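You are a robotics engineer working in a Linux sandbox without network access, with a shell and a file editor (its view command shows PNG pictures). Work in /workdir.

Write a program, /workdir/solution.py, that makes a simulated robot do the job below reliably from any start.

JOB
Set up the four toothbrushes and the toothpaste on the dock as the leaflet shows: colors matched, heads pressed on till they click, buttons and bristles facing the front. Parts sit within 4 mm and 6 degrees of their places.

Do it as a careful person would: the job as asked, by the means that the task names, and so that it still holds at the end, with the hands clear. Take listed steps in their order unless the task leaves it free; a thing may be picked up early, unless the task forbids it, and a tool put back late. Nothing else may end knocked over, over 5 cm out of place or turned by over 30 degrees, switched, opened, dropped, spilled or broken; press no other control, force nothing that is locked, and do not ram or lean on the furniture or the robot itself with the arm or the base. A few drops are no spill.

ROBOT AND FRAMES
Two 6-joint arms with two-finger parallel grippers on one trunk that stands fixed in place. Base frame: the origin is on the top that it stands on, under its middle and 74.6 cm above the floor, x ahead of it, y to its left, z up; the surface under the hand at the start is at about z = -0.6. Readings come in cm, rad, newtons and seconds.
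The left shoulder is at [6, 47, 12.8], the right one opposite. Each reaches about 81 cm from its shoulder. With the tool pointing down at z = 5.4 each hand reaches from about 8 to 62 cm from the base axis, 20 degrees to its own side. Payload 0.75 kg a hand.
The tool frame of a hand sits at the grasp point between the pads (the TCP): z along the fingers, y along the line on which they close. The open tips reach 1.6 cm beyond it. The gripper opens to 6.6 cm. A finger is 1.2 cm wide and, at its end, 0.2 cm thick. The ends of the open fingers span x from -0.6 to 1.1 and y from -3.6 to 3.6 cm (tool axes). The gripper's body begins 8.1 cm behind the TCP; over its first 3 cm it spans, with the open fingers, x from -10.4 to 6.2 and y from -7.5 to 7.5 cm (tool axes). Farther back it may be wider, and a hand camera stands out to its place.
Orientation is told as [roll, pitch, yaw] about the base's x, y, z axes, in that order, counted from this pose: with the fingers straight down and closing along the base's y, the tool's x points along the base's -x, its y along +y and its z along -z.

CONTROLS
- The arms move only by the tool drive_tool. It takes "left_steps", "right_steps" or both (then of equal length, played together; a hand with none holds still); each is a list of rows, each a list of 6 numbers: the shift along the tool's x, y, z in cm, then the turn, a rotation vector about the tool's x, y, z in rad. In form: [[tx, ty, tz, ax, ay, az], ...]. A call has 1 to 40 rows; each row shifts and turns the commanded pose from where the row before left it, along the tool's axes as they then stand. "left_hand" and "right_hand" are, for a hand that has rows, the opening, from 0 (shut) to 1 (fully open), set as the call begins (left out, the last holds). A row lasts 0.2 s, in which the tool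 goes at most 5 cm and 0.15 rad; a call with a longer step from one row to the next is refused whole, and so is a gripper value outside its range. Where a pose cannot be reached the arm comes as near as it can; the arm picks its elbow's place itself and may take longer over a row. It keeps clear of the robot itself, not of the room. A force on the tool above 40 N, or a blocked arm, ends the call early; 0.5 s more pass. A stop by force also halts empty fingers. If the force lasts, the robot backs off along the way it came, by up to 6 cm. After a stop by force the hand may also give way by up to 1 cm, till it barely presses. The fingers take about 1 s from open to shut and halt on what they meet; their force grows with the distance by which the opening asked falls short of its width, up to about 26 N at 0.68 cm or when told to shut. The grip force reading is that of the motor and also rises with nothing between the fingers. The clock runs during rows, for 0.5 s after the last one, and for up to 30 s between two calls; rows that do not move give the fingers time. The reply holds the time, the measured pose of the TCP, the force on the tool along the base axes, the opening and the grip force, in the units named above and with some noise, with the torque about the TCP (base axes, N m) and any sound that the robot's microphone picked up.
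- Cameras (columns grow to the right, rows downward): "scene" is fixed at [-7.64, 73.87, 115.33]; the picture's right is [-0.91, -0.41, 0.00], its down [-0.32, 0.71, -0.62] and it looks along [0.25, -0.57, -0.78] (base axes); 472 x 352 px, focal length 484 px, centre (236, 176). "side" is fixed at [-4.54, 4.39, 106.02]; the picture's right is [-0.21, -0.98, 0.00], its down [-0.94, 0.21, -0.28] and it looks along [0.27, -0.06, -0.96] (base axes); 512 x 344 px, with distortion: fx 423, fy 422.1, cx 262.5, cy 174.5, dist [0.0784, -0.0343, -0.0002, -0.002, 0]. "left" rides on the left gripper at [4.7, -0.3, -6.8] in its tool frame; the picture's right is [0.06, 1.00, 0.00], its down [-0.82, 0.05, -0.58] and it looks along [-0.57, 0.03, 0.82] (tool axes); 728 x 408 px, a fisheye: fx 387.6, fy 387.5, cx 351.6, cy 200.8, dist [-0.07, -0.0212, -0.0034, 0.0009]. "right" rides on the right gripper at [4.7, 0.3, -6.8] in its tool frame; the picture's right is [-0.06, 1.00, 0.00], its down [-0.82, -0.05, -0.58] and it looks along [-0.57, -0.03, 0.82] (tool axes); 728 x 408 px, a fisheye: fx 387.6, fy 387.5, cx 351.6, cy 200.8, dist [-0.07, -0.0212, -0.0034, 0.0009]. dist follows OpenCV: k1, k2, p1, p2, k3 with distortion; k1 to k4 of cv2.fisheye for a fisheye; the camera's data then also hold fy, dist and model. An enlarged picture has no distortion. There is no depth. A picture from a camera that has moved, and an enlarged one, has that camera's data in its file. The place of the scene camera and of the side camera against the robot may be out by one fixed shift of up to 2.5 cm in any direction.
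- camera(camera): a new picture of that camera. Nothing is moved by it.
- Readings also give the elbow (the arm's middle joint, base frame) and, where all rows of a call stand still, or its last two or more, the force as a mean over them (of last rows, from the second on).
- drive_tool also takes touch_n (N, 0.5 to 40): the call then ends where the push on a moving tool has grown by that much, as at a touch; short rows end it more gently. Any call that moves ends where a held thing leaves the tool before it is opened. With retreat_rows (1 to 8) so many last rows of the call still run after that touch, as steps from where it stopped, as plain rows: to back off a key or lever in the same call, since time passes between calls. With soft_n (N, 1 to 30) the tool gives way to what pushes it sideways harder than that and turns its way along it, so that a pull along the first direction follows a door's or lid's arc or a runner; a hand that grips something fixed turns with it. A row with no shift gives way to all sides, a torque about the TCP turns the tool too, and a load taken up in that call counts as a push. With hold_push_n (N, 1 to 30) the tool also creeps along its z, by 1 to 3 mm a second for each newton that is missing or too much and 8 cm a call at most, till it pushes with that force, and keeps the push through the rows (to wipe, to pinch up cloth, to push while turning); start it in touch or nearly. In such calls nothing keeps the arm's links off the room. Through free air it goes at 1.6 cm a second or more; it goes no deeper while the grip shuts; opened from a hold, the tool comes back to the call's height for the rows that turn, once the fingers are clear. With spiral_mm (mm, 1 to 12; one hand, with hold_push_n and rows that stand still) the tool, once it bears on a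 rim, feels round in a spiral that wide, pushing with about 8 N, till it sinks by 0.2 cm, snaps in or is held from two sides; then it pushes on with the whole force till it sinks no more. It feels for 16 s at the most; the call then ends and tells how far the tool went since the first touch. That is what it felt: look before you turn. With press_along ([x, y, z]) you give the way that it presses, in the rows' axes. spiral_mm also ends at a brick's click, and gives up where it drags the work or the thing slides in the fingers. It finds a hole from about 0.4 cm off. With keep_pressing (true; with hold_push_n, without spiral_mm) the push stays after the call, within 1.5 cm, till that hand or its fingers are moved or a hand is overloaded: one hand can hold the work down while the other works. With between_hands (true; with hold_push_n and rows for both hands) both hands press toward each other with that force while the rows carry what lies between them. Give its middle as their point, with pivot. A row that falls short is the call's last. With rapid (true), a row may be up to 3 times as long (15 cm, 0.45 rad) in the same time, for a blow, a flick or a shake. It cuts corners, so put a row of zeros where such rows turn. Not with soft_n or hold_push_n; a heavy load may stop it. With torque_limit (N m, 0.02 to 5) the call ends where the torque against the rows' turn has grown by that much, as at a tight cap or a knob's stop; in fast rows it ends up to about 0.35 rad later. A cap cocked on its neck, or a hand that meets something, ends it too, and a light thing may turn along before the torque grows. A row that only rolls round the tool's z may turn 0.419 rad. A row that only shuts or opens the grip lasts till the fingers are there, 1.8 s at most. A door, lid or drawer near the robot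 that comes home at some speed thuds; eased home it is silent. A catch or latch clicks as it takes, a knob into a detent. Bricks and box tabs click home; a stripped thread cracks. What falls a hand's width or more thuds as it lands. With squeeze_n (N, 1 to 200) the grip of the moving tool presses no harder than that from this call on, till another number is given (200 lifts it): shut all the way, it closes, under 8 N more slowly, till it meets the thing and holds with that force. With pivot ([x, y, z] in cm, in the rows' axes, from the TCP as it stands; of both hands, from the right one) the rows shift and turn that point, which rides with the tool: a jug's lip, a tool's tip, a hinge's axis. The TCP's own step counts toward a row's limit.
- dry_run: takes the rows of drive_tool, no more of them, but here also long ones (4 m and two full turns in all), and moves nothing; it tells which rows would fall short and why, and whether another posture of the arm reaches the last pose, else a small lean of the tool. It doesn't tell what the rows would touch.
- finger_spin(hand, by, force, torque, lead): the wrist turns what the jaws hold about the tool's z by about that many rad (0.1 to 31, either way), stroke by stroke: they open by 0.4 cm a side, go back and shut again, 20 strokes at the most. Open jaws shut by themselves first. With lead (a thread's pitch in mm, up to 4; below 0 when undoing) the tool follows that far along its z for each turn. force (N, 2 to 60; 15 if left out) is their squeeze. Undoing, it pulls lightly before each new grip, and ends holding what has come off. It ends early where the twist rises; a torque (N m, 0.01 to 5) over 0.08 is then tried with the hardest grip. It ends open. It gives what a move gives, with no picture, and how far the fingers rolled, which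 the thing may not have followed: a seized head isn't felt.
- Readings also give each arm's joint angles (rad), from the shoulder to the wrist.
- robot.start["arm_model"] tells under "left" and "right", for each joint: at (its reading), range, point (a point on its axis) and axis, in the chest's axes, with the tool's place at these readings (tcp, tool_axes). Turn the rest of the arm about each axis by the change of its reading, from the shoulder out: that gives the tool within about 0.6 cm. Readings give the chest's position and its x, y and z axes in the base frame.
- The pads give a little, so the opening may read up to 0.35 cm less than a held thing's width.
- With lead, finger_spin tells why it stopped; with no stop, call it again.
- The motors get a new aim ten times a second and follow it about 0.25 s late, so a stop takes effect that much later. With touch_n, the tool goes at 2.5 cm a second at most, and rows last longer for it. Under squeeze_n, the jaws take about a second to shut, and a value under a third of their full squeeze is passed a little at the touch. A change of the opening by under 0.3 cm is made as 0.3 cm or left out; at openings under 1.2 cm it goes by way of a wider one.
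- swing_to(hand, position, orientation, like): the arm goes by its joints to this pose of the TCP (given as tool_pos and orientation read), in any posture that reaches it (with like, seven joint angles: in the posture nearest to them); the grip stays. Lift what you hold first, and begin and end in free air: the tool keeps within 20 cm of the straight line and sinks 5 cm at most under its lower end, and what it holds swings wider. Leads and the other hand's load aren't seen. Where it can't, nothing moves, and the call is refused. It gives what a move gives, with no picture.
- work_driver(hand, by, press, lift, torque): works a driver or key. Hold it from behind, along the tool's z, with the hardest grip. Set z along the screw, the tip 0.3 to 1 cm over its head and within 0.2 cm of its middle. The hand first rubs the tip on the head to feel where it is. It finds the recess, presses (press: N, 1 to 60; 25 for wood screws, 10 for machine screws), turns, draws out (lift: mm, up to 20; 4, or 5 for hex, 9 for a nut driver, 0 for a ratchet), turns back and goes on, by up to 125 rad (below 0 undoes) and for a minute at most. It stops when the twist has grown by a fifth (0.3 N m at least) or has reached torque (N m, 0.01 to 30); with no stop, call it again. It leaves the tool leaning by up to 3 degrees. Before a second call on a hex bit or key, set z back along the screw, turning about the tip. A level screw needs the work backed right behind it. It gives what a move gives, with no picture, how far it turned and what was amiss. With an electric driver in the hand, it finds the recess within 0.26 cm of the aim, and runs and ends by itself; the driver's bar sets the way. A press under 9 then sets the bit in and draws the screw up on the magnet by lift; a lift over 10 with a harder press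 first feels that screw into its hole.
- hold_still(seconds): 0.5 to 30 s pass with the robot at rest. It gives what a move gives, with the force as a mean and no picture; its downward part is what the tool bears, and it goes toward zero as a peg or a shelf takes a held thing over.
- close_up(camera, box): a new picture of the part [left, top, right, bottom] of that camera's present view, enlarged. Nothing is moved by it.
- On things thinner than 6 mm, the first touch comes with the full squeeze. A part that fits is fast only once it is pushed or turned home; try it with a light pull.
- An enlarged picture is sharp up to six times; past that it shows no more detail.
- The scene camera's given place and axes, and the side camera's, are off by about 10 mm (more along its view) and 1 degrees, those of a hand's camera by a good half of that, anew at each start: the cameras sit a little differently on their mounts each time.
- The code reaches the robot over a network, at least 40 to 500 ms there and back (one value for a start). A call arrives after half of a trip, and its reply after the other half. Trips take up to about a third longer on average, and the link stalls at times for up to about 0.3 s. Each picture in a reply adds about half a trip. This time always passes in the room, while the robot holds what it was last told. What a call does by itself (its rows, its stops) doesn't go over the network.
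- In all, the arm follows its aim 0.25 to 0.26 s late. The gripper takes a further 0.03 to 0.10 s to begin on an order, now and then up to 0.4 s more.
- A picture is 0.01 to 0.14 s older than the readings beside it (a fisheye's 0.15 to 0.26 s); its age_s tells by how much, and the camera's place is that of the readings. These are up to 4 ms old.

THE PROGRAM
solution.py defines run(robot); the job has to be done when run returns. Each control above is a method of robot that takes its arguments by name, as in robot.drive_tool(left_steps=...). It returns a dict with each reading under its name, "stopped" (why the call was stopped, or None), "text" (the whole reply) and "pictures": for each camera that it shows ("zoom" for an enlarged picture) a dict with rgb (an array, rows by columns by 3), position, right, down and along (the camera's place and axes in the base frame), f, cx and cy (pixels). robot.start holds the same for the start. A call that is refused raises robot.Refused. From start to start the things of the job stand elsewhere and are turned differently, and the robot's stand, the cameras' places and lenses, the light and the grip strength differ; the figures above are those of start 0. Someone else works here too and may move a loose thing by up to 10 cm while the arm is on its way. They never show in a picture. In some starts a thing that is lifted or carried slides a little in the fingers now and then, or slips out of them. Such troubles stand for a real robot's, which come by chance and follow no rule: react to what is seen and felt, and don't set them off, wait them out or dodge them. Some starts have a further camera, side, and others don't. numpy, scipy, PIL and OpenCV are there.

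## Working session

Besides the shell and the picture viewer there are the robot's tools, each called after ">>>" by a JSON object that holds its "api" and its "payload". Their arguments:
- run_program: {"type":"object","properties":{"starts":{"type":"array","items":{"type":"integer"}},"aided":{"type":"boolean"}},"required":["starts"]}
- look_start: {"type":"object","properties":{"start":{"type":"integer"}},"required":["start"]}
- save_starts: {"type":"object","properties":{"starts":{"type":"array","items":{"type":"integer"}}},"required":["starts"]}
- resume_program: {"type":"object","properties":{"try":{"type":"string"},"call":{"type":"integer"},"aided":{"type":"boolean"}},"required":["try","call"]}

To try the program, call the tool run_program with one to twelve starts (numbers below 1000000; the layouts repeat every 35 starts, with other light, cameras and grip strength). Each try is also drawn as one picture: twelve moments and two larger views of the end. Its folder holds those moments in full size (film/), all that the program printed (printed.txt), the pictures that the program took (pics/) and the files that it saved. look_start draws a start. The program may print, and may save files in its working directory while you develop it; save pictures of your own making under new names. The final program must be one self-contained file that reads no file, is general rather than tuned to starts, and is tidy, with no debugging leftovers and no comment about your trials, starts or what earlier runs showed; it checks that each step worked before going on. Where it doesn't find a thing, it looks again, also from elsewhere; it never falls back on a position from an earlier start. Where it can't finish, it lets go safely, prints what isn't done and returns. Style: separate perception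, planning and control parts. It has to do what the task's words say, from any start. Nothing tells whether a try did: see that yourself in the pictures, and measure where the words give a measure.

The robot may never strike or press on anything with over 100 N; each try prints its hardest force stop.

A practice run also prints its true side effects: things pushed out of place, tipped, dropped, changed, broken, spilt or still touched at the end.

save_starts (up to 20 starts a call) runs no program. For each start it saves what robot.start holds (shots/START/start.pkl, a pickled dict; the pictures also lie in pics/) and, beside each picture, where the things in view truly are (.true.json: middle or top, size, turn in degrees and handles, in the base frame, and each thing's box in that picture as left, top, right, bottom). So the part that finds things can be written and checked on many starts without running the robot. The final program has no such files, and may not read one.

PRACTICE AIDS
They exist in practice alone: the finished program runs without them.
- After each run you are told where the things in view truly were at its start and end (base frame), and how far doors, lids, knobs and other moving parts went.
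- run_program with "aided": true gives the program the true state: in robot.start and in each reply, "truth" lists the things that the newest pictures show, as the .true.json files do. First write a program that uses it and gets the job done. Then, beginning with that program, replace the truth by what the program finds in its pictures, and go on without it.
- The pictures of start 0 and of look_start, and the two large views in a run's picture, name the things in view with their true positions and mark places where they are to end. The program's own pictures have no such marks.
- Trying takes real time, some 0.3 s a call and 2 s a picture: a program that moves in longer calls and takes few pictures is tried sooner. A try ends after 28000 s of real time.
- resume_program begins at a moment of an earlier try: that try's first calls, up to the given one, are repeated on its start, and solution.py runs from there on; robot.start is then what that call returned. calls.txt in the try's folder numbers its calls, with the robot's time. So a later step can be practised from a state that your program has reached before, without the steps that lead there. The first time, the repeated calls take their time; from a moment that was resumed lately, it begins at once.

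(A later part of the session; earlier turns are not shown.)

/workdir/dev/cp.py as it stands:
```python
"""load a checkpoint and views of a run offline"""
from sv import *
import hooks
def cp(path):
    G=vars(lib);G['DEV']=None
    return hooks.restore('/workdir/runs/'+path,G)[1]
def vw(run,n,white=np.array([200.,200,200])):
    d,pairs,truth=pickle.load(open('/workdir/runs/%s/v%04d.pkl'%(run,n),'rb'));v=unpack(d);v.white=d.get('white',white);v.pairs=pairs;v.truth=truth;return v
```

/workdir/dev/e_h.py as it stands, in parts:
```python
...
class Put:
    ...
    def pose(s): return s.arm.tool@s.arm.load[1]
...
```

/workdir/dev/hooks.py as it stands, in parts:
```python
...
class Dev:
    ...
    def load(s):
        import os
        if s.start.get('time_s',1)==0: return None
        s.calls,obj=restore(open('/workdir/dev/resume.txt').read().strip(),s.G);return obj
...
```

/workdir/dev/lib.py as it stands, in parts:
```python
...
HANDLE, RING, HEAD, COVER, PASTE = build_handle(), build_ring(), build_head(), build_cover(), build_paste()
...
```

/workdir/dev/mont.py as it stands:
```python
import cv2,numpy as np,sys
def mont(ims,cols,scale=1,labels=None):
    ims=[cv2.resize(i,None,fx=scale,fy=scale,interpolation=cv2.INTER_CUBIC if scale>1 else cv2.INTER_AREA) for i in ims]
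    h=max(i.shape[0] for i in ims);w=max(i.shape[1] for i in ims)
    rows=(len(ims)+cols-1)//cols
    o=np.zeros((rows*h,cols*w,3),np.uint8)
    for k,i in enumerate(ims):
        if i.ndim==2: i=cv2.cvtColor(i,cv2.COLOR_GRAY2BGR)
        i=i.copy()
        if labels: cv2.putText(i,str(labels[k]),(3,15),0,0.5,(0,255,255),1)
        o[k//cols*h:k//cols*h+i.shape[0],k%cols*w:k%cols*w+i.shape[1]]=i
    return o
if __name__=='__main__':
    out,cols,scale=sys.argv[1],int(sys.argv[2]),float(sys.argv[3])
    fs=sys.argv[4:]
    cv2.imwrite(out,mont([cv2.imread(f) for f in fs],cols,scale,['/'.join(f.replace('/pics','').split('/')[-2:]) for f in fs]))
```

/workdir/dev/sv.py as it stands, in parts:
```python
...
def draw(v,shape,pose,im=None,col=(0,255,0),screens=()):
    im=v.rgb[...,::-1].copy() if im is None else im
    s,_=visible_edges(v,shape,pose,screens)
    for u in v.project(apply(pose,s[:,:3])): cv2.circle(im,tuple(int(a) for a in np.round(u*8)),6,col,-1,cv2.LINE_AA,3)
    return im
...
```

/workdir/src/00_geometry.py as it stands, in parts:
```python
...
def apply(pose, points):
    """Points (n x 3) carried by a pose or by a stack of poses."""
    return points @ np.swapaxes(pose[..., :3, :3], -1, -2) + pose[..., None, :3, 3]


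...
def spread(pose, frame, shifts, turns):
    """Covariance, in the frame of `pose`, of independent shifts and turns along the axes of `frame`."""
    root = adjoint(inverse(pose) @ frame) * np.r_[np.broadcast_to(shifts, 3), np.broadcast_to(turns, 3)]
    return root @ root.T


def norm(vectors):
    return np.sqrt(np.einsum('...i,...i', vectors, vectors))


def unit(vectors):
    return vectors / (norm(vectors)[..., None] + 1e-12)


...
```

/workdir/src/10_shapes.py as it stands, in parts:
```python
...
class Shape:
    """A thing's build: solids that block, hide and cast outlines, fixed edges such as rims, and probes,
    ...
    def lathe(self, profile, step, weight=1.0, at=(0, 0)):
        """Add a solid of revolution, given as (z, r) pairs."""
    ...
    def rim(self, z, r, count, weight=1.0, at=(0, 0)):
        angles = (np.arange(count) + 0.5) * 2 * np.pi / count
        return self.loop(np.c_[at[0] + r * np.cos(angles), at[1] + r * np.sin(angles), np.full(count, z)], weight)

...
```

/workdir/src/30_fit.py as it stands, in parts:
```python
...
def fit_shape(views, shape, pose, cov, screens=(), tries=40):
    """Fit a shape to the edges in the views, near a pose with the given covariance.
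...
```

```bash
cd /workdir; for s in 5 28 15; do echo == $s; grep "CHECKPOINT setup" runs/023_start$s/log.txt; grep -B5 "SETBACK" runs/023_start$s/log.txt | grep -v "refit\|from\|^--" | cut -c1-200 | head -36; done
```

```text
== 5
  95  189.3    28 CHECKPOINT setup
 254  475.7    38   over [-0.038 -0.059  3.192  0.     0.002 -0.   ]
 256  477.5    38   hold 0.744 0.845 2.44 [ 0.    -0.002  0.004  0.001 -0.    -0.001] | T [ 0.01 -0.05  0.04] tilt 0
 256  477.5    38   down 1.83 [-0.071  0.109  0.239  0.007 -0.002  0.007] [0.5, 0.2, 4.3]
 258  479.8    39   hold 0.58 0.831 2.44 [-0.052 -0.007  0.076 -0.001  0.024  0.001] | T [-0.06 -0.09  0.07] tilt 1
 258  479.8    39   down 0.15 [-0.05   0.26   0.59  -0.006 -0.005 -0.01 ] [8.1, 5.9, 9.5]
 259  482.1    39 SETBACK the orange ring did not go home
 264  489.6    39   over [ 0.03  -0.034  3.156 -0.007 -0.002 -0.007]
 266  491.3    39   hold 0.636 0.832 2.44 [-0.041 -0.006  0.072  0.001 -0.    -0.001] | T [-0.07 -0.14  0.03] tilt 0
 266  491.3    39   down 1.83 [ 0.008  0.004  0.034 -0.001  0.005 -0.   ] [-0.2, 0.6, 4.2]
 268  493.7    39   hold 0.657 0.841 2.44 [ 0.044  0.005 -0.084  0.002 -0.    -0.002] | T [-0.01 -0.02 -0.  ] tilt 1
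 268  493.7    39   down 0.15 [ 0.056  0.     0.545  0.02   0.001 -0.005] [6.7, 5.3, 8.1]
 269  496.0    39 SETBACK the orange ring did not go home
 480  809.5    52   front 0 17 1.664 -2.002
 480  809.5    53 SETBACK the pink head cannot be taken where it is
 485  816.9    53   front 0 17 1.43 -1.906
 485  816.9    54 SETBACK the blue head cannot be taken where it is
 489  820.8    54   front 0 0 1.537 1.537
 489  820.8    55 SETBACK the pink head cannot be taken where it is
 494  827.6    56   front 0 0 1.216 1.216
 494  827.6    57 SETBACK the blue head cannot be taken where it is
== 28
 111  256.8    36 CHECKPOINT setup
 297  566.2    48   hold 0.718 0.828 2.45 [ 0.067  0.01  -0.115  0.     0.003 -0.001] | T [-0.   -0.01 -0.15] tilt 1
 298  568.6    49   over [-0.078 -0.02   3.164 -0.001  0.004 -0.001]
 300  570.5    49   hold 0.673 0.838 2.45 [-0.006 -0.003  0.016  0.001  0.001 -0.001] | T [-0.04 -0.01 -0.12] tilt 0
 300  570.5    49   down 1.83 [ 0.086 -0.011 -0.041 -0.002 -0.002 -0.002] [0.3, 3.4, 4.4]
 302  573.1    49   hold 0.51 0.813 2.45 [-0.051  0.002  0.085  0.001  0.002 -0.001] | T [-0.06 -0.14 -0.05] tilt 0
 302  573.1    49 SETBACK the green ring does not sit well in the fingers
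 332  628.2    52   over [-0.104 -0.057  3.194 -0.005  0.004 -0.003]
 334  630.0    52   hold 0.726 0.844 2.45 [ 0.003 -0.001  0.     0.001  0.001 -0.001] | T [-0.21 -0.   -0.12] tilt 0
 334  630.0    52   down 1.83 [ 0.145  0.005 -0.013 -0.003 -0.003  0.001] [-1.3, -0.1, 3.7]
 336  632.6    52   hold 0.563 0.827 2.45 [-0.055 -0.013  0.1   -0.001 -0.002  0.   ] | T [-0.17 -0.12 -0.15] tilt 1
 336  632.6    52   down 0.15 [ 0.199  0.327  0.496  0.017  0.005 -0.009] [4.8, 4.8, 9.9]
 337  635.3    52 SETBACK the orange ring did not go home
 356  661.2    54   front 0 16 0.312 -2.257
 356  661.2    54 SETBACK the blue head cannot be taken where it is
 362  669.9    55   fine -1.75 | T [-0.27  0.16 -0.26] tilt 0 dyaw -0.1
 362  669.9    55 PICK pink head 0.647 right 1 pitch 44.8 [ 19.118 -35.357   5.169] [-0.072 -0.179  2.717  0.773  1.087 -2.566]
 366  678.8    56 ODD drive_tool ["right hand out of reach, approached as far as the arm can: row 5 (row 5: the arm would meet the robot's body; short by 1.2 cm and 0.017 rad)"]
 367  679.8    56 SETBACK the right arm was stopped: out of reach
 482  877.0    63   front 0 0 0.208 0.208
 482  877.0    63 SETBACK the blue head cannot be taken where it is
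 496  904.2    64   hold 0.845 0.785 0.94 [-0.003  0.004  0.039  0.001  0.002 -0.001] | T [-0.03  0.01 -0.06] tilt 0 dyaw 0.1
 499  909.7    64   over [-0.077 -0.159  2.552 -0.004  0.002  0.001]
 501  911.5    64   hold 0.838 0.785 0.94 [-0.     0.001  0.008  0.001  0.001 -0.001] | T [-0.   -0.03 -0.02] tilt 1 dyaw 0.2
 501  911.5    64   down 1.35 [-0.074  0.086  0.714  0.009  0.008  0.003] [6.4, 25.8, 5.9]
 502  913.7    64 SETBACK the pink head did not go home
== 15
 110  208.8    28 CHECKPOINT setup
 187  338.2    37   fine -1.988 | T [ 0.02 -0.   -0.06] tilt 0 dyaw 0.8
 187  338.2    37 PICK green handle 0.348 left 1 pitch 51.859 [20.106 47.272  6.992] [-0.642 -0.243  2.611  0.471  1.307 -2.563]
 191  346.1    37 ODD drive_tool ["left hand out of reach, approached as far as the arm can: row 4 (row 4: the arm would meet the robot's body; short by 1.3 cm and 0.0 rad)"]
 192  346.9    37 SETBACK the left arm was stopped: out of reach
 338  558.3    46   over [-0.012  0.03   3.194  0.001  0.002 -0.002]
 340  559.9    46   hold 0.712 0.855 2.47 [-0.008 -0.001  0.014  0.001 -0.    -0.001] | T [-0.14 -0.15 -0.2 ] tilt 0
 340  559.9    46   down 1.83 [-0.064  0.02   0.147  0.006 -0.006  0.004] [2.3, 2.1, 4.6]
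 342  562.0    46   hold 0.631 0.856 2.47 [-0.003  0.002  0.004  0.001  0.003 -0.001] | T [-0.16 -0.15 -0.17] tilt 0
 342  562.0    46   down 0.15 [-0.045  0.118  0.497  0.009  0.    -0.001] [1.4, 0.4, 7.6]
 343  564.0    46 SETBACK the pink ring did not go home
 400  644.0    50   hold 0.938 0.684 0.95 [-0.003  0.001  0.001  0.001  0.    -0.   ] 
 403  647.9    50   over [ 0.045  0.09   2.315  0.007 -0.003  0.001]
 405  649.3    50   hold 0.933 0.671 0.95 [ 0.003  0.001  0.001  0.001 -0.001 -0.   ] 
 405  649.3    50   down 1.35 [-0.065 -0.537  0.872 -0.031 -0.004  0.001] [3.4, -6.5, 16.3]
 406  650.9    50 SETBACK the orange head did not go home
 410  655.2    51   hold 0.936 0.671 0.95 [-0.011  0.002  0.006  0.001  0.004 -0.   ] 
 411  656.8    51   over [-0.041  0.07   2.526  0.006  0.005 -0.002]
 413  658.4    51   hold 0.937 0.671 0.95 [ 0.009  0.001 -0.008  0.001 -0.003 -0.   ] 
 413  658.4    51   down 1.35 [ 0.01  -0.451  0.864 -0.035 -0.009 -0.003] [3.1, -5.9, 16.4]
 414  660.0    51 SETBACK the orange head did not go home
 418  664.6    52   hold 0.939 0.671 0.95 [-0.01   0.001  0.006  0.001  0.004 -0.   ] 
 421  668.8    52   over [ 0.17   0.036  2.365  0.002 -0.002  0.   ]
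 423  670.2    52   hold 0.933 0.659 0.95 [ 0.003  0.     0.01   0.    -0.002 -0.   ] 
 423  670.2    52   down 1.35 [ 0.056 -0.404  0.785 -0.027 -0.009 -0.001] [4.6, -6.5, 15.6]
 424  671.8    52 SETBACK the orange head did not go home
 428  675.5    53   hold 0.939 0.671 0.95 [ 0.003  0.001 -0.01   0.001  0.    -0.   ] 
 429  677.3    53   over [ 0.024 -0.065  2.447 -0.001  0.001 -0.   ]
 431  679.0    53   hold 0.936 0.671 0.95 [ 0.009  0.    -0.008  0.    -0.002 -0.   ] 
 431  679.0    53   down 1.35 [ 0.015 -0.407  0.641 -0.021 -0.005 -0.003] [4.2, -7.2, 14.7]
 432  680.5    53 SETBACK the orange head did not go home
```

```bash
cd /workdir && awk '$1>=384 && $1<=420' runs/023_start15/log.txt | cut -c1-200; awk '$1>=488' runs/023_start28/log.txt | grep -v "^  *[A-Za-z~^]" | cut -c1-200; R=runs/023_start15; python3 dev/mont.py view/a.png 3 0.6 $R/v0398*.jpg $R/v0400*.jpg $R/v0405*.jpg runs/023_start28/v0494*.jpg runs/023_start28/v0496*.jpg runs/023_start28/v0501*.jpg
```

```text
 385  620.3    49   refit orange handle 0.867 0.069 [-0.133 -0.067 -0.017] tilt 0.3 | T [-0.16 -0.07 -0.1 ] tilt 0 dyaw -0.5
 385  620.3    49   refit orange head 0.932 1.0 [-0.078 -0.103  0.344] tilt 0.7 
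 388  624.6    50   refit orange head 0.882 1.0 [ 0.056  0.043 -0.074] tilt 0.5 
 388  624.6    50 PICK orange head 0.313 left 1 pitch 74.696 [30.536  9.359 20.007] [-1.051  0.145  1.532  0.14   1.238 -0.506]
 392  634.9    50   refit orange head 0.904 1.0 [-0.099 -0.035  0.061] tilt 0.4 
 393  637.0    50   at [ 0.035 -0.056  0.033  0.001  0.003  0.   ]
 394  638.1    50   shut 0.95 32.5
 396  639.9    50   hold 0.932 0.685 0.95 [-0.062 -0.008 -0.085  0.003  0.02  -0.001] 
 396  639.9    50 PUT orange head True -0.0 [-1.055  0.14   1.593  0.159  1.164 -0.524]
 398  642.0    50   refit orange handle 0.786 0.62 [-0.241 -0.16   0.012] tilt 0.3 | T [-0.06 -0.02 -0.13] tilt 0 dyaw -0.5
 400  644.0    50   hold 0.938 0.684 0.95 [-0.003  0.001  0.001  0.001  0.    -0.   ] 
 403  647.9    50   over [ 0.045  0.09   2.315  0.007 -0.003  0.001]
 405  649.3    50   hold 0.933 0.671 0.95 [ 0.003  0.001  0.001  0.001 -0.001 -0.   ] 
 405  649.3    50   down 1.35 [-0.065 -0.537  0.872 -0.031 -0.004  0.001] [3.4, -6.5, 16.3]
 406  650.9    50 SETBACK the orange head did not go home
 406  650.9    51 PUT orange head True 0.0 [-1.057  0.141  1.591  0.155  1.167 -0.526]
 408  653.4    51   refit orange handle 0.877 0.365 [-0.068  0.097 -0.015] tilt 0.4 | T [ 0.03 -0.12 -0.11] tilt 0 dyaw 0.5
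 410  655.2    51   hold 0.936 0.671 0.95 [-0.011  0.002  0.006  0.001  0.004 -0.   ] 
 411  656.8    51   over [-0.041  0.07   2.526  0.006  0.005 -0.002]
 413  658.4    51   hold 0.937 0.671 0.95 [ 0.009  0.001 -0.008  0.001 -0.003 -0.   ] 
 413  658.4    51   down 1.35 [ 0.01  -0.451  0.864 -0.035 -0.009 -0.003] [3.1, -5.9, 16.4]
 414  660.0    51 SETBACK the orange head did not go home
 414  660.0    52 PUT orange head True 0.0 [-1.06   0.135  1.6    0.16   1.162 -0.53 ]
 416  662.6    52   refit orange handle 0.876 0.529 [ 0.038 -0.058  0.072] tilt 0.3 | T [-0.12 -0.04 -0.18] tilt 0 dyaw 0.5
 418  664.6    52   hold 0.939 0.671 0.95 [-0.01   0.001  0.006  0.001  0.004 -0.   ] 
 488  889.5    64   refit pink head 0.811 1.0 [-0.009  0.029 -0.018] tilt 0.2 | T [-0.33  0.03 -0.26] tilt 0 dyaw -0.1
 489  892.4    64   at [-0.019 -0.015 -0.053 -0.005 -0.    -0.007]
 490  893.8    64   shut 0.94 33.4
 492  895.9    64   hold 0.914 0.785 0.94 [ 0.013 -0.012 -0.065 -0.018 -0.001  0.018] | T [-0.34 -0.05 -0.32] tilt 1 dyaw 0.2
 492  895.9    64 PUT pink head True 40.0 [ 1.309  0.78   0.726 -0.759  1.304  1.164]
 494  900.5    64   refit pink handle 0.931 0.321 [ 0.031  0.022 -0.015] tilt 0.3 | T [-0.03 -0.05 -0.09] tilt 0 dyaw 1.4
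 496  904.2    64   hold 0.845 0.785 0.94 [-0.003  0.004  0.039  0.001  0.002 -0.001] | T [-0.03  0.01 -0.06] tilt 0 dyaw 0.1
 499  909.7    64   over [-0.077 -0.159  2.552 -0.004  0.002  0.001]
 501  911.5    64   hold 0.838 0.785 0.94 [-0.     0.001  0.008  0.001  0.001 -0.001] | T [-0.   -0.03 -0.02] tilt 1 dyaw 0.2
 501  911.5    64   down 1.35 [-0.074  0.086  0.714  0.009  0.008  0.003] [6.4, 25.8, 5.9]
 502  913.7    64 SETBACK the pink head did not go home
 502  913.7    65 PUT pink head True 50.0 [ 1.289  0.661  0.942 -0.73   1.102  1.077]
 503  916.6    65 Traceback (most recent call last):
SystemError: dev limit
```

View /workdir/view/a.png

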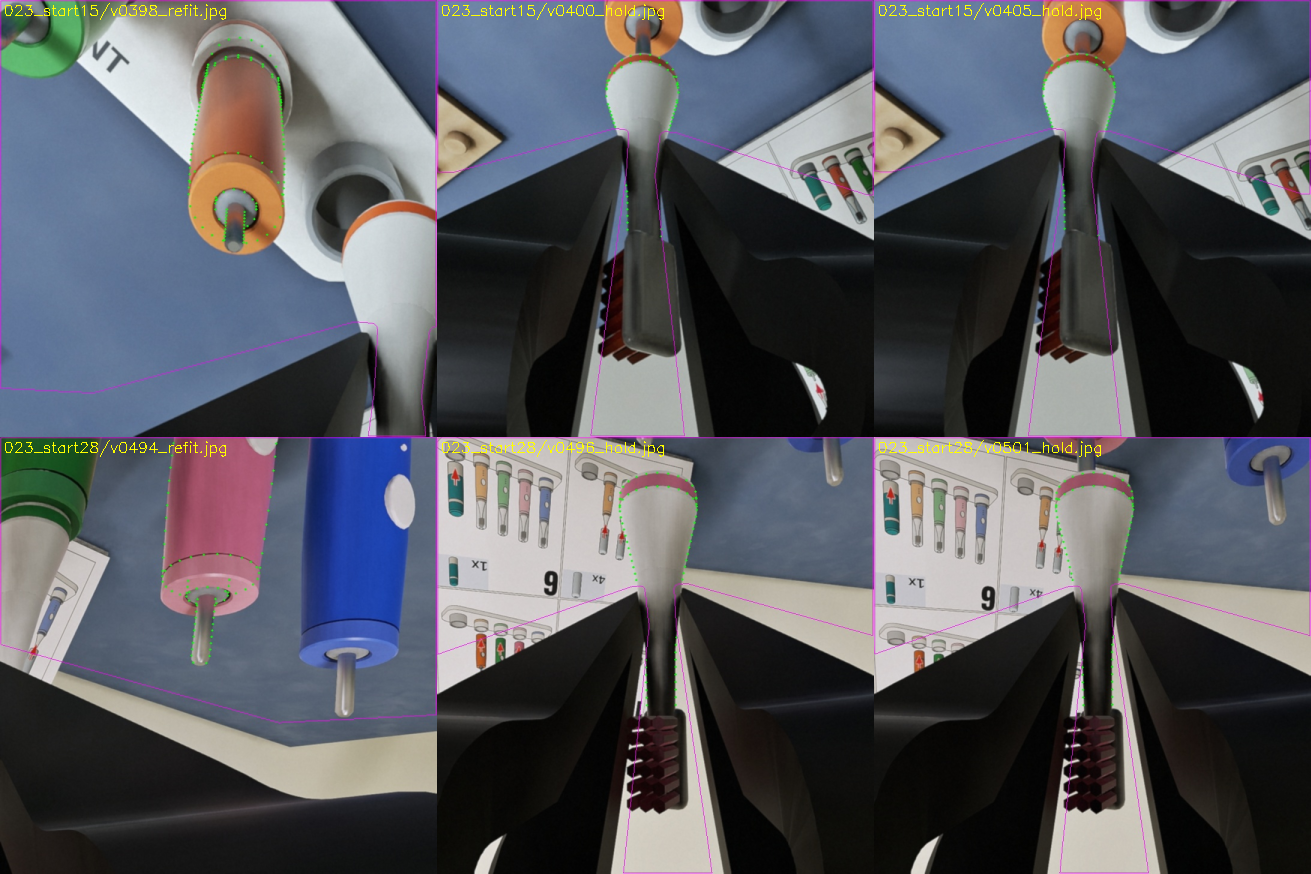

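```bash
cd /workdir && awk '$1>=356 && $1<=386' runs/023_start15/log.txt | cut -c1-200 | grep -v "refit .* \(ring\|tray\)"; grep -v "refit\|from" runs/023_start5/log.txt | awk '$1>=355 && $1<=478' | cut -c1-200
```

```text
 357  579.1    47   refit pink handle 0.893 0.333 [-0.044  0.042  0.051] tilt 0.6 | T [-0.17 -0.17 -0.17] tilt 0 dyaw -0.9
 357  579.1    47 CHECKPOINT pink ring
 357  579.1    47 DONE pink ring [ 0.048 -0.034  0.001  0.002  0.002 -0.524] None
 360  583.5    47   refit blue head 0.911 0.828 [-0.052  0.281 -0.028] tilt 0.2 | T [ 0.03 -0.22  0.05] tilt 0 dyaw -79.2
 360  583.5    48   refit pink head 0.899 0.759 [ 0.051  0.056 -0.042] tilt 0.7 | T [ 0.   -0.07  0.15] tilt 0 dyaw -79.2
 360  583.5    48   refit green head 0.8 0.547 [-0.034  0.239  0.025] tilt 94.1 
 361  583.5    48   refit orange head 0.609 1.0 [ 0.388 -0.255  0.233] tilt 0.9 
 362  583.5    48   refit orange head 0.838 0.808 [-0.243  0.247 -0.139] tilt 1.1 
 362  583.5    48   front 0 27 0.21 -0.93
 364  586.2    48   refit orange head 0.905 0.66 [-0.01   0.01  -0.002] tilt 0.3 
 364  586.2    48   front 1 1 1.162 1.085
 364  586.2    48   from 100.317 74.362
 364  586.2    48   fine 0.5 
 364  586.2    49 PICK orange head 0.585 right 1 pitch 44.839 [ 29.221 -24.986   4.919] [ 1.096 -0.05   2.595 -1.433  0.598  2.281]
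 367  593.4    49   refit orange head 0.87 1.0 [-0.014 -0.114  0.053] tilt 0.4 
 370  598.0    49   at [-0.009  0.084  0.012  0.001 -0.003 -0.008]
 371  599.2    49   shut 0.94 32.9
 373  601.2    49   hold 0.894 0.798 0.94 [-0.112  0.002 -0.016  0.024 -0.003 -0.024] 
 373  601.2    49 PUT orange head True 0.0 [ 0.92   0.711  0.85   0.832  1.297 -1.221]
 375  609.3    49   refit orange handle 0.825 0.265 [ 0.105  0.056 -0.002] tilt 0.5 | T [-0.26 -0.15 -0.11] tilt 0 dyaw -0.5
 377  611.3    49   hold 0.852 0.797 0.94 [-0.002 -0.023  0.005 -0.016  0.013  0.016] 
 380  615.7    49   over [-0.019 -0.122  2.469 -0.007  0.001  0.003]
 382  617.3    49   hold 0.884 0.784 0.94 [-0.    -0.002 -0.003 -0.002  0.     0.002] 
 382  617.3    49   down 1.35 [-0.141 -0.014  0.197  0.001 -0.007  0.   ] [17.4, 22.0, 3.7]
 385  620.3    49   refit orange handle 0.867 0.069 [-0.133 -0.067 -0.017] tilt 0.3 | T [-0.16 -0.07 -0.1 ] tilt 0 dyaw -0.5
 385  620.3    49   refit orange head 0.932 1.0 [-0.078 -0.103  0.344] tilt 0.7 
 357  617.9    44 CHECKPOINT green ring
 357  617.9    44 DONE green ring [ 0.042  0.018  0.005 -0.008  0.001  0.524] None
 365  626.3    46   front 0 26 0.674 -1.397
 367  629.8    46   front 1 0 1.096 1.096
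 367  629.8    46   fine 0.0 
 367  629.8    46 PICK orange head 0.545 right 1 pitch 59.962 [ 22.612 -32.913   5.131] [ 0.987  0.002  2.33  -0.277  1.201  2.558]
 373  645.6    46   at [ 0.037  0.011  0.145  0.002 -0.001 -0.   ]
 374  646.7    46   shut 1.17 28.8
 376  648.6    46   hold 0.802 0.842 1.17 [-0.001  0.003 -0.121  0.018  0.009 -0.01 ] 
 376  648.6    46 PUT orange head True 0.0 [ 1.146  0.586  0.956 -0.222  1.126  0.64 ]
 380  657.3    46   hold 0.932 0.832 1.17 [ 0.016  0.004 -0.065  0.    -0.005 -0.   ] 
 381  659.4    46   over [-0.01  -0.071  2.46  -0.002 -0.002  0.   ]
 383  661.1    46   hold 0.921 0.832 1.17 [ 0.003  0.    -0.002  0.    -0.002 -0.   ] 
 383  661.1    47   down 1.35 [ 0.013 -0.02   0.186  0.001 -0.005  0.006] [9.8, 21.2, 5.6]
 388  667.0    47   front 0 1 1.816 1.728
 388  667.0    47   fine 0.25 
 388  667.0    47 TWIST orange head left -0.247 -0.247 pitch 74.268 [-0.928  0.288  1.322 -0.053  1.254  0.322]
 394  680.8    47   at [-0.01   0.006  0.005 -0.001 -0.    -0.002]
 395  682.1    47   shut 0.97 29.4
 396  683.5    47   turned [-0.118 -0.021 -0.018 -0.     0.003 -0.002]
 397  684.8    47   press 6 [-0.04  -0.041 -0.139 -0.003  0.002  0.001] [1.8, -2.1, 7.3] 0.97 None
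 398  686.2    47   press 12 [-0.012 -0.015 -0.668  0.008  0.009  0.001] [1.9, -1.8, 10.1] 0.97 None
 399  687.5    47   press 16 [ 0.107 -0.028 -0.96   0.007  0.005  0.003] [4.6, -5.8, 17.2] 0.97 None
 400  688.9    47   press 20 [ 0.038  0.02  -1.04  -0.     0.003 -0.003] [3.5, -5.2, 21.8] 0.97 None
 401  690.2    47   press 23 [ 0.018  0.069 -1.149  0.004  0.004  0.001] [4.2, -4.1, 20.4] 0.97 None
 402  691.5    47 ODD drive_tool ['heard: snap']
 402  691.5    47   press 26 [-0.002  0.067 -1.409  0.006  0.005  0.003] [2.4, -3.4, 20.3] 0.97 snap
 406  695.9    47 CHECKPOINT orange head
 406  695.9    47 DONE orange head [-0.084 -0.054  0.113  0.016 -0.007  0.002] None
 412  705.4    48   front 0 17 1.079 -2.223
 412  705.4    48 PICK green head 4.086 right 1 pitch 68.632 [ 29.19  -13.703   1.728] [0.838 0.533 1.577 0.297 1.317 0.459]
 417  714.7    48   at [ 0.062  0.022  0.051 -0.001  0.005  0.   ]
 418  716.1    48   shut 0.95 28.6
 420  718.0    48   hold 0.774 0.813 0.95 [-0.003  0.002 -0.09   0.004 -0.007 -0.014] 
 420  718.0    48 PUT green head True -80.0 [ 0.779  0.567  1.4    1.487  1.244 -1.941]
 424  728.2    49   hold 0.773 0.8 0.95 [-0.005  0.003  0.053 -0.001  0.021  0.002] 
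 427  732.8    49   over [ 0.084 -0.072  2.602  0.001  0.001  0.002]
 429  734.5    49   hold 0.764 0.8 0.95 [ 0.007  0.001  0.003 -0.     0.019  0.001] 
 429  734.5    49   down 1.35 [ 0.131 -0.107  0.128  0.006 -0.016 -0.002] [2.0, 0.2, 3.8]
 437  749.6    49   front 0 0 1.161 1.161
 437  749.6    49   fine 0.5 
 437  749.6    50 PICK green head 0.335 left 1 pitch 75.765 [28.989  4.889 20.138] [-1.059  0.235  1.391 -0.016  1.259  0.144]
 442  758.1    50   at [ 0.02   0.014 -0.03   0.001  0.002  0.007]
 443  759.5    50   shut 0.95 28.7
 445  761.4    50   hold 0.939 0.695 0.95 [-0.056  0.005  0.051  0.028  0.028 -0.007] 
 445  761.4    50 PUT green head True 0.0 [-1.186  0.382  1.227  0.301  1.506 -1.376]
 449  769.0    50   hold 0.895 0.694 0.95 [-0.014  0.003 -0.038  0.001  0.01  -0.   ] 
 451  772.2    50   over [-0.025 -0.029  2.44  -0.003 -0.001 -0.001]
 453  773.9    50   hold 0.852 0.693 0.95 [-0.015  0.001 -0.002  0.     0.007 -0.   ] 
 453  773.9    50   down 1.35 [ 0.017  0.045  0.253 -0.006  0.012  0.   ] [6.5, -15.9, 6.2]
 458  779.8    51   front 0 1 -0.541 -0.543
 459  779.8    51 TWIST green head left 0.0 0.0 pitch 74.844 [-1.117  0.239  1.393  0.136  1.264 -0.455]
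 462  786.0    51   at [ 0.035 -0.045  0.088 -0.003  0.005  0.006]
 463  787.2    51   shut 0.97 29.0
 464  788.5    51   turned [ 0.027 -0.017 -0.    -0.     0.    -0.   ]
 465  789.8    51   press 6 [ 0.06  -0.012 -0.131 -0.002  0.     0.002] [0.8, -1.5, 8.8] 0.97 None
 466  791.2    51   press 12 [-0.002  0.045 -0.649  0.008  0.002  0.001] [0.9, -1.2, 8.0] 0.97 None
 467  792.5    51   press 16 [-0.022  0.042 -0.939  0.006  0.004  0.003] [4.0, -8.3, 16.8] 0.97 None
 468  793.9    51   press 20 [ 0.029  0.001 -0.981 -0.001 -0.002  0.   ] [0.9, -5.2, 20.5] 0.97 None
 469  795.2    51   press 23 [ 0.009  0.041 -1.     0.001  0.001  0.003] [1.0, -2.8, 21.7] 0.97 None
 470  796.5    51 ODD drive_tool ['heard: snap']
 470  796.5    51   press 26 [-0.023  0.088 -1.479  0.009  0.006  0.005] [-2.0, 2.1, 16.8] 0.99 snap
 474  801.0    51 CHECKPOINT green head
 474  801.0    51 DONE green head [-0.035 -0.014  0.061 -0.002  0.003  0.001] None
```

```bash
cd /workdir && cat > dev/t.py <<'EOF'
from cp import *
c=cp('023_start15/cp0357.pkl');sc=c.scene
TOP=Shape('top').lathe([(0,1.3),(.6,1.3),(.7,1.24)],.3).lathe([(.7,.24),(2.63,.24),(2.83,.12)],.15).rim(.6,1.3,32,.6).rim(.69,1.245,32).rim(.69,.66,20).rim(.61,.556,16)
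ring=sc.steps[1][3];ims=[]
for n in (396,400,405,410,413,418,423,428,431):
    v=vw('023_start15',n);hp=v.pairs[0][1]
    t=[t for t in v.truth if t['name']=='marker ring' and norm(apply(c.W,np.array([t['centre']]))[0]-ring.middle)<2][0]
    p=ring.goal;f=fit_shape([v],TOP,p,spread(p,p,[.3,.3,.05],[.01,.01,1e-4]),[(HEAD,hp)])
    print(n,round(f.score,2),round(f.shown,2),'ring',f.pose[:3,3],'true',apply(c.W,np.array([t['centre']]))[0],'head',hp[:3,3]-f.pose[:3,3]-[0,0,.7],'axis',hp[:3,2],'eye',v.eye-hp[:3,3])
    ims.append(draw(v,HEAD,hp,draw(v,TOP,f.pose,screens=[(HEAD,hp)]),(0,0,255))[:260,220:480])
cv2.imwrite('view/a.png',cv2.resize(np.vstack([np.hstack(ims[1:5]),np.hstack(ims[5:9])]),None,fx=1.25,fy=1.25))
EOF
python3 dev/t.py
```

```text
396 0.78 0.61 ring [30.407  9.381 13.705] true [30.295  9.434 13.9  ] head [-0.044 -0.04   5.065] axis [ 0.015 -0.01   1.   ] eye [-5.873  2.68   9.93 ]
400 0.74 0.69 ring [30.365  9.408 13.729] true [30.295  9.434 13.9  ] head [-0.064 -0.075  3.446] axis [-0.003  0.002  1.   ] eye [-6.033  2.849  9.787]
405 0.72 0.61 ring [30.481  9.074 13.764] true [30.394  9.034 13.9  ] head [ 0.048 -0.194  2.155] axis [-0.023  0.029  0.999] eye [-6.232  3.07   9.595]
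410 0.81 0.69 ring [30.346  9.335 13.749] true [30.295  9.334 13.9  ] head [-0.205  0.168  3.202] axis [ 0.002 -0.002  1.   ] eye [-6.03   2.785  9.81 ]
413 0.78 0.64 ring [30.521  8.982 13.762] true [30.494  9.034 13.9  ] head [-0.069  0.123  2.134] axis [-0.03   0.031  0.999] eye [-6.307  3.097  9.533]
418 0.85 0.69 ring [30.296  9.314 13.725] true [30.295  9.334 13.9  ] head [ 0.006 -0.144  3.783] axis [-0.01   0.009  1.   ] eye [-6.149  2.903  9.698]
423 0.78 0.61 ring [30.401  9.065 13.761] true [30.394  9.034 13.9  ] head [0.127 0.002 2.127] axis [-0.025  0.021  0.999] eye [-6.292  3.     9.592]
428 0.83 0.7 ring [30.306  9.332 13.739] true [30.295  9.334 13.9  ] head [0.168 0.018 3.745] axis [ 0.006 -0.005  1.   ] eye [-5.985  2.735  9.85 ]
431 0.82 0.62 ring [30.418  9.127 13.756] true [30.395  9.134 13.9  ] head [ 0.252 -0.171  2.142] axis [-0.008  0.01   1.   ] eye [-6.1    2.878  9.73 ]
```

View /workdir/view/a.png

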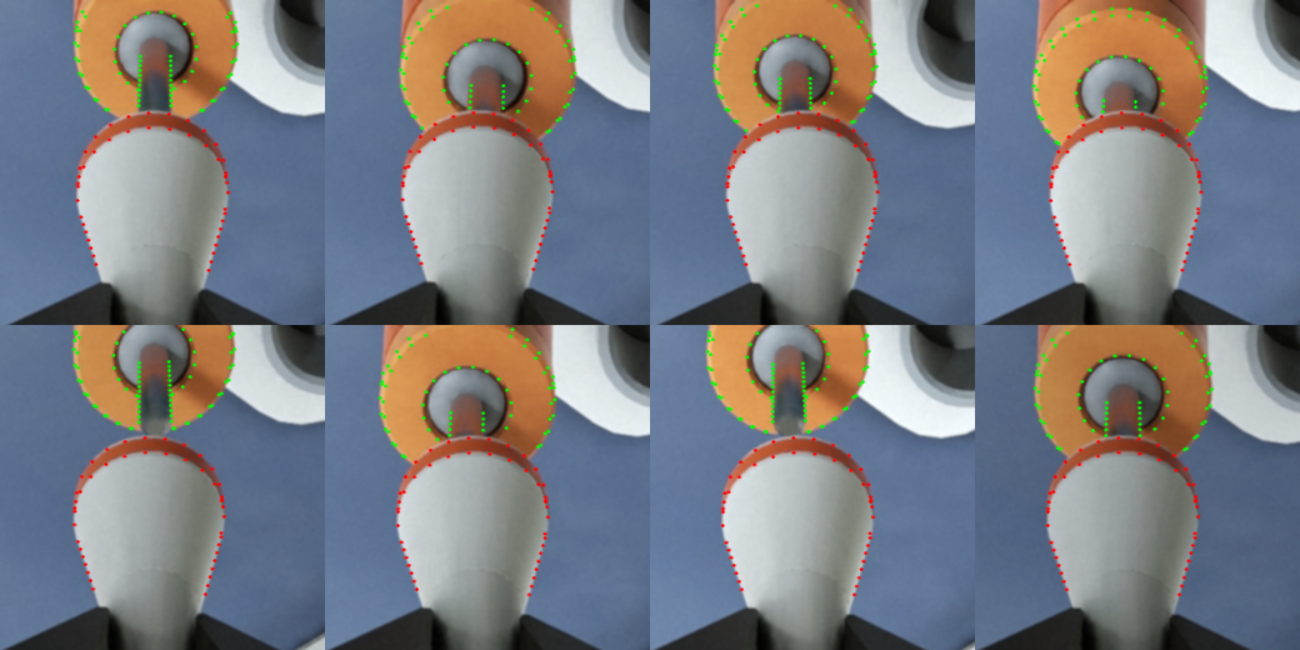

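```bash
cd /workdir && cat > dev/t.py <<'EOF'
from cp import *
import re
TOP=Shape('top').lathe([(0,.556),(.61,.556)],9).lathe([(.61,.24),(2.63,.24),(2.83,.12)],.1).rim(.61,.556,32)
ims=[]
for run,k,ns in (('023_start15','cp0357',(377,382,400,405,410,413,418,423,428,431)),('023_start5','cp0357',(380,383,424,429,449,453)),('023_start28',None,(496,501))):
  c=cp(run+'/'+(k+'.pkl' if k else sorted(glob.glob('runs/'+run+'/cp*'))[-1].split('/')[-1]));sc=c.scene
  for n in ns:
    v=vw(run,n);hp=v.pairs[0][1];ring=min(sc.steps[1],key=lambda r:norm(r.middle-hp[:3,3]))
    p=ring.goal;f=fit_shape([v],TOP,p,spread(p,p,[.3,.3,.02],[.003,.003,1e-4]),[(HEAD,hp)])
    e=unit((v.eye-hp[:3,3])*[1,1,0]);d=hp[:3,3]-f.pose[:3,3]-[0,0,.7]
    print(run,n,round(f.score,2),round(f.shown,2),'toward cam %.2f side %.2f z %.2f'%(d@e,np.cross(e,d)[2],d[2]),f.pose[:3,3])
    if run=='023_start15' and n>390:ims.append(draw(v,HEAD,hp,draw(v,TOP,f.pose,screens=[(HEAD,hp)]),(0,0,255))[:160,270:430])
cv2.imwrite('view/a.png',cv2.resize(np.vstack([np.hstack(ims[0:4]),np.hstack(ims[4:8])]),None,fx=2,fy=2))
EOF
python3 dev/t.py
```

```text
023_start15 377 0.0 0.0 toward cam -0.23 side 0.01 z 3.87 [30.467  9.33  13.684]
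023_start15 382 0.75 0.18 toward cam 0.13 side -0.03 z 1.54 [30.342  9.531 13.688]
023_start15 400 0.92 0.96 toward cam 0.01 side 0.06 z 3.49 [30.335  9.384 13.681]
023_start15 405 0.9 0.72 toward cam -0.12 side 0.11 z 2.24 [30.469  9.029 13.679]
023_start15 410 0.91 0.8 toward cam 0.25 side -0.08 z 3.27 [30.339  9.328 13.681]
023_start15 413 0.85 0.52 toward cam 0.12 side -0.10 z 2.22 [30.517  8.964 13.68 ]
023_start15 418 0.89 0.83 toward cam -0.08 side 0.12 z 3.83 [30.279  9.316 13.681]
023_start15 423 0.94 0.69 toward cam -0.10 side -0.08 z 2.21 [30.402  9.044 13.681]
023_start15 428 0.9 0.87 toward cam -0.16 side -0.08 z 3.80 [30.301  9.345 13.683]
023_start15 431 0.93 0.78 toward cam -0.28 side 0.04 z 2.22 [30.436  9.106 13.681]
023_start5 380 0.7 0.63 toward cam 0.15 side -0.16 z 3.34 [34.921  6.434 13.661]
023_start5 383 0.76 0.47 toward cam -0.01 side 0.02 z 1.51 [34.8    6.395 13.651]
023_start5 424 0.0 0.0 toward cam -0.18 side 0.15 z 3.45 [29.001  5.111 13.686]
023_start5 429 0.0 0.0 toward cam 0.05 side -0.06 z 1.53 [29.001  5.111 13.686]
023_start5 449 0.88 0.74 toward cam 0.18 side 0.16 z 3.47 [29.007  4.996 13.683]
023_start5 453 0.71 0.33 toward cam -0.01 side -0.03 z 1.58 [29.012  5.013 13.687]
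023_start28 496 0.0 0.0 toward cam -0.22 side -0.26 z 3.39 [35.426  7.523 13.674]
023_start28 501 0.59 0.42 toward cam 0.54 side -0.18 z 2.05 [36.052  7.554 13.675]
```

View /workdir/view/a.png

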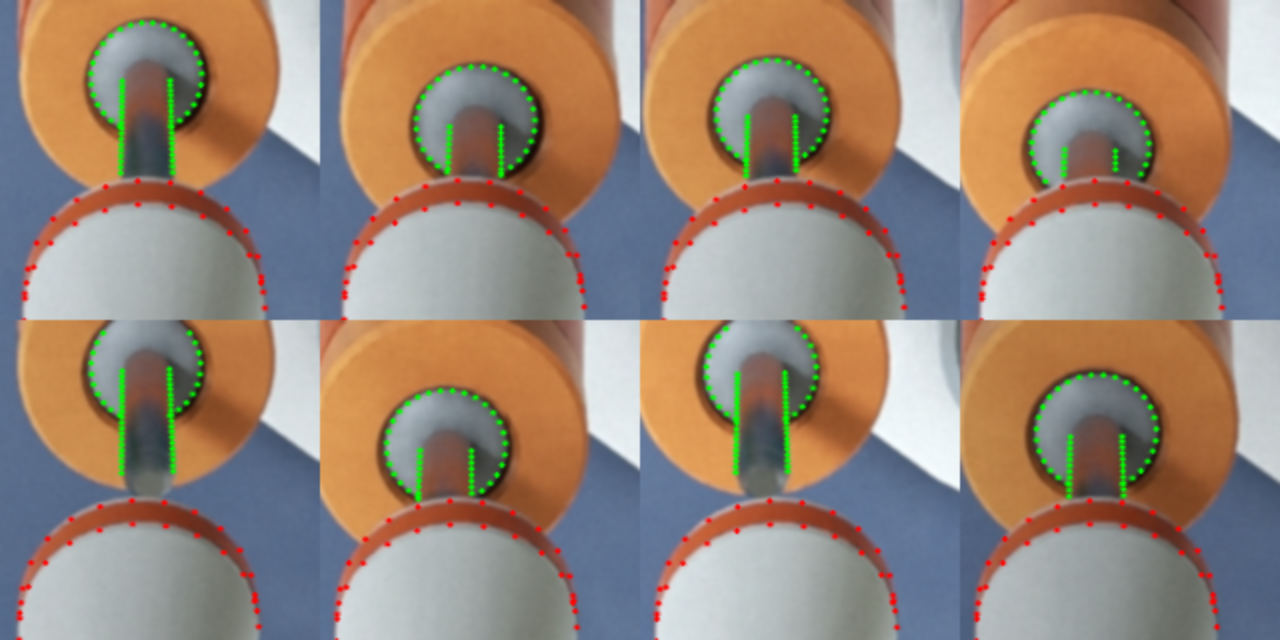

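```bash
cd /workdir && grep -B7 -m1 -A8 "SETBACK" runs/023_start31/log.txt | cut -c1-200; grep "cover" runs/023_start5/log.txt | grep -v None | cut -c1-160; cat > dev/t.py <<'EOF'
from cp import *
last=None
for f in sorted(glob.glob('runs/023_start5/v0*.pkl')):
    T=pickle.load(open(f,'rb'))[2]
    c=[(t['centre'],t['tilt']) for t in T if 'cover' in t['name'] and t['centre'][1]>-18]
    if c and c!=last: print(f,c);last=c
EOF
python3 dev/t.py; python3 dev/mont.py view/a.png 3 0.55 $(ls runs/023_start31/*hold.jpg | tail -7 | head -3)
```

```text
 247  521.1    66   refit pink handle 0.821 0.983 [-0.104  0.032  0.102] tilt 0.2 | T [ 0.13  0.03 -0.16] tilt 0 dyaw -0.4
 248  523.8    66   at [-0.045  0.055 -0.073  0.003 -0.    -0.001]
 249  525.2    66   shut 2.78 32.9
 251  527.1    66   hold 0.572 0.314 2.78 [ 0.055  0.021  0.258  0.028  0.07  -0.022] 
 251  527.1    66 PUT pink handle True -0.0 [-0.379  0.065  2.205 -0.937  0.941  2.053]
 253  531.8    66   refit white dock 0.621 0.544 [ 0.013 -0.006 -0.013] tilt 0.1 | T [-0.06 -0.09 -0.01] tilt 0 dyaw 0.0
 255  535.7    66   hold 0.501 0.383 2.79 [ 0.592 -0.044  0.358  0.015  0.236 -0.012] | T [ 0.04  0.31 -1.39] tilt 10
 255  535.7    66 SETBACK the pink handle does not sit well in the fingers
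 255  535.7    67 PUT pink handle True -0.0 [-0.381  0.065  2.205 -0.936  0.939  2.05 ]
 257  539.4    67   refit white dock 0.788 0.393 [-0.052 -0.038 -0.013] tilt 0.2 | T [-0.01 -0.05  0.  ] tilt 0 dyaw 0.1
 259  542.7    67   hold 0.43 0.322 2.79 [ 0.127 -0.053 -0.22  -0.013  0.363  0.016] 
 259  542.7    67 SETBACK the pink handle does not sit well in the fingers
 259  542.7    68 PUT pink handle True -0.0 [-0.382  0.066  2.204 -0.934  0.94   2.046]
 261  546.8    68   refit white dock 0.715 0.522 [-0.037  0.064  0.015] tilt 0.1 | T [ 0.03 -0.11 -0.01] tilt 0 dyaw 0.2
 263  550.2    68   hold 0.451 0.414 2.78 [ 0.2   -0.001 -0.087 -0.012  0.427  0.014] | T [ 0.15  0.72 -1.79] tilt 24
 263  550.2    68 SETBACK the pink handle does not sit well in the fingers
  54  115.4    14   guess cover False 0.527 0.75 1.0 clear [ 36.311 -13.567  -0.102]
  74  143.3    21   guess cover False 0.693 0.686 1.0 clear [ 15.418 -29.91   -0.055]
  75  143.3    21   guess cover False 0.465 0.613 1.0 clear [ 47.313 -32.365  -0.101]
  81  157.2    24   guess cover False 0.679 0.693 1.0 clear [ 47.293 -32.464  -0.073]
  82  157.2    24   guess cover True 0.618 0.675 1.0 clear [ 42.018 -46.147   1.519]
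  95  189.3    28 FOUND clear cover [ 36.3 -13.6   4.1] 0 | T [-0.02  0.03  0.1 ] tilt 0
  95  189.3    28 FOUND clear cover [ 15.4 -30.    4.1] 1 | T [-0.12 -0.13  0.06] tilt 0
  95  189.3    28 FOUND clear cover [ 47.2 -32.5   4.1] 1 | T [-0.37 -0.1   0.07] tilt 0
  95  189.3    28 FOUND clear cover [ 38.5 -43.9   1.7] 88 | T [ 0.35 -0.37 -0.35] tilt 90
 310  552.4    42   refit clear cover 0.0 0.0 [0. 0. 0.] tilt 0.0 | T [-0.02  0.03  0.1 ] tilt 0
 335  586.8    43   refit clear cover 0.55 0.436 [ 0.477 -0.263  0.521] tilt 93.5 | T [-0.14 -0.12 -0.49] tilt 90
 360  622.7    45   refit clear cover 0.74 0.846 [-0.333 -0.069  0.044] tilt 0.5 | T [ 0.23 -0.14  0.01] tilt 0
 363  626.3    45   refit clear cover 0.745 1.0 [ 0.085 -0.172 -0.005] tilt 0.3 | T [0.14 0.06 0.02] tilt 0
 410  705.4    48   refit clear cover 0.817 1.0 [0.215 0.156 0.065] tilt 0.3 | T [-0.23 -0.14  0.04] tilt 0
 482  814.1    53   refit clear cover 0.695 1.0 [ 0.132 -0.012  0.064] tilt 0.4 | T [-0.02  0.04 -0.05] tilt 0
 491  825.1    55   refit clear cover 0.629 1.0 [ 0.116 -0.018 -0.09 ] tilt 0.9 | T [-0.09  0.04  0.04] tilt 0
runs/023_start5/v0048.pkl [([36.7, -13.0, 3.9], 0)]
runs/023_start5/v0420.pkl [([41.2, -14.7, 1.0], 90)]
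```

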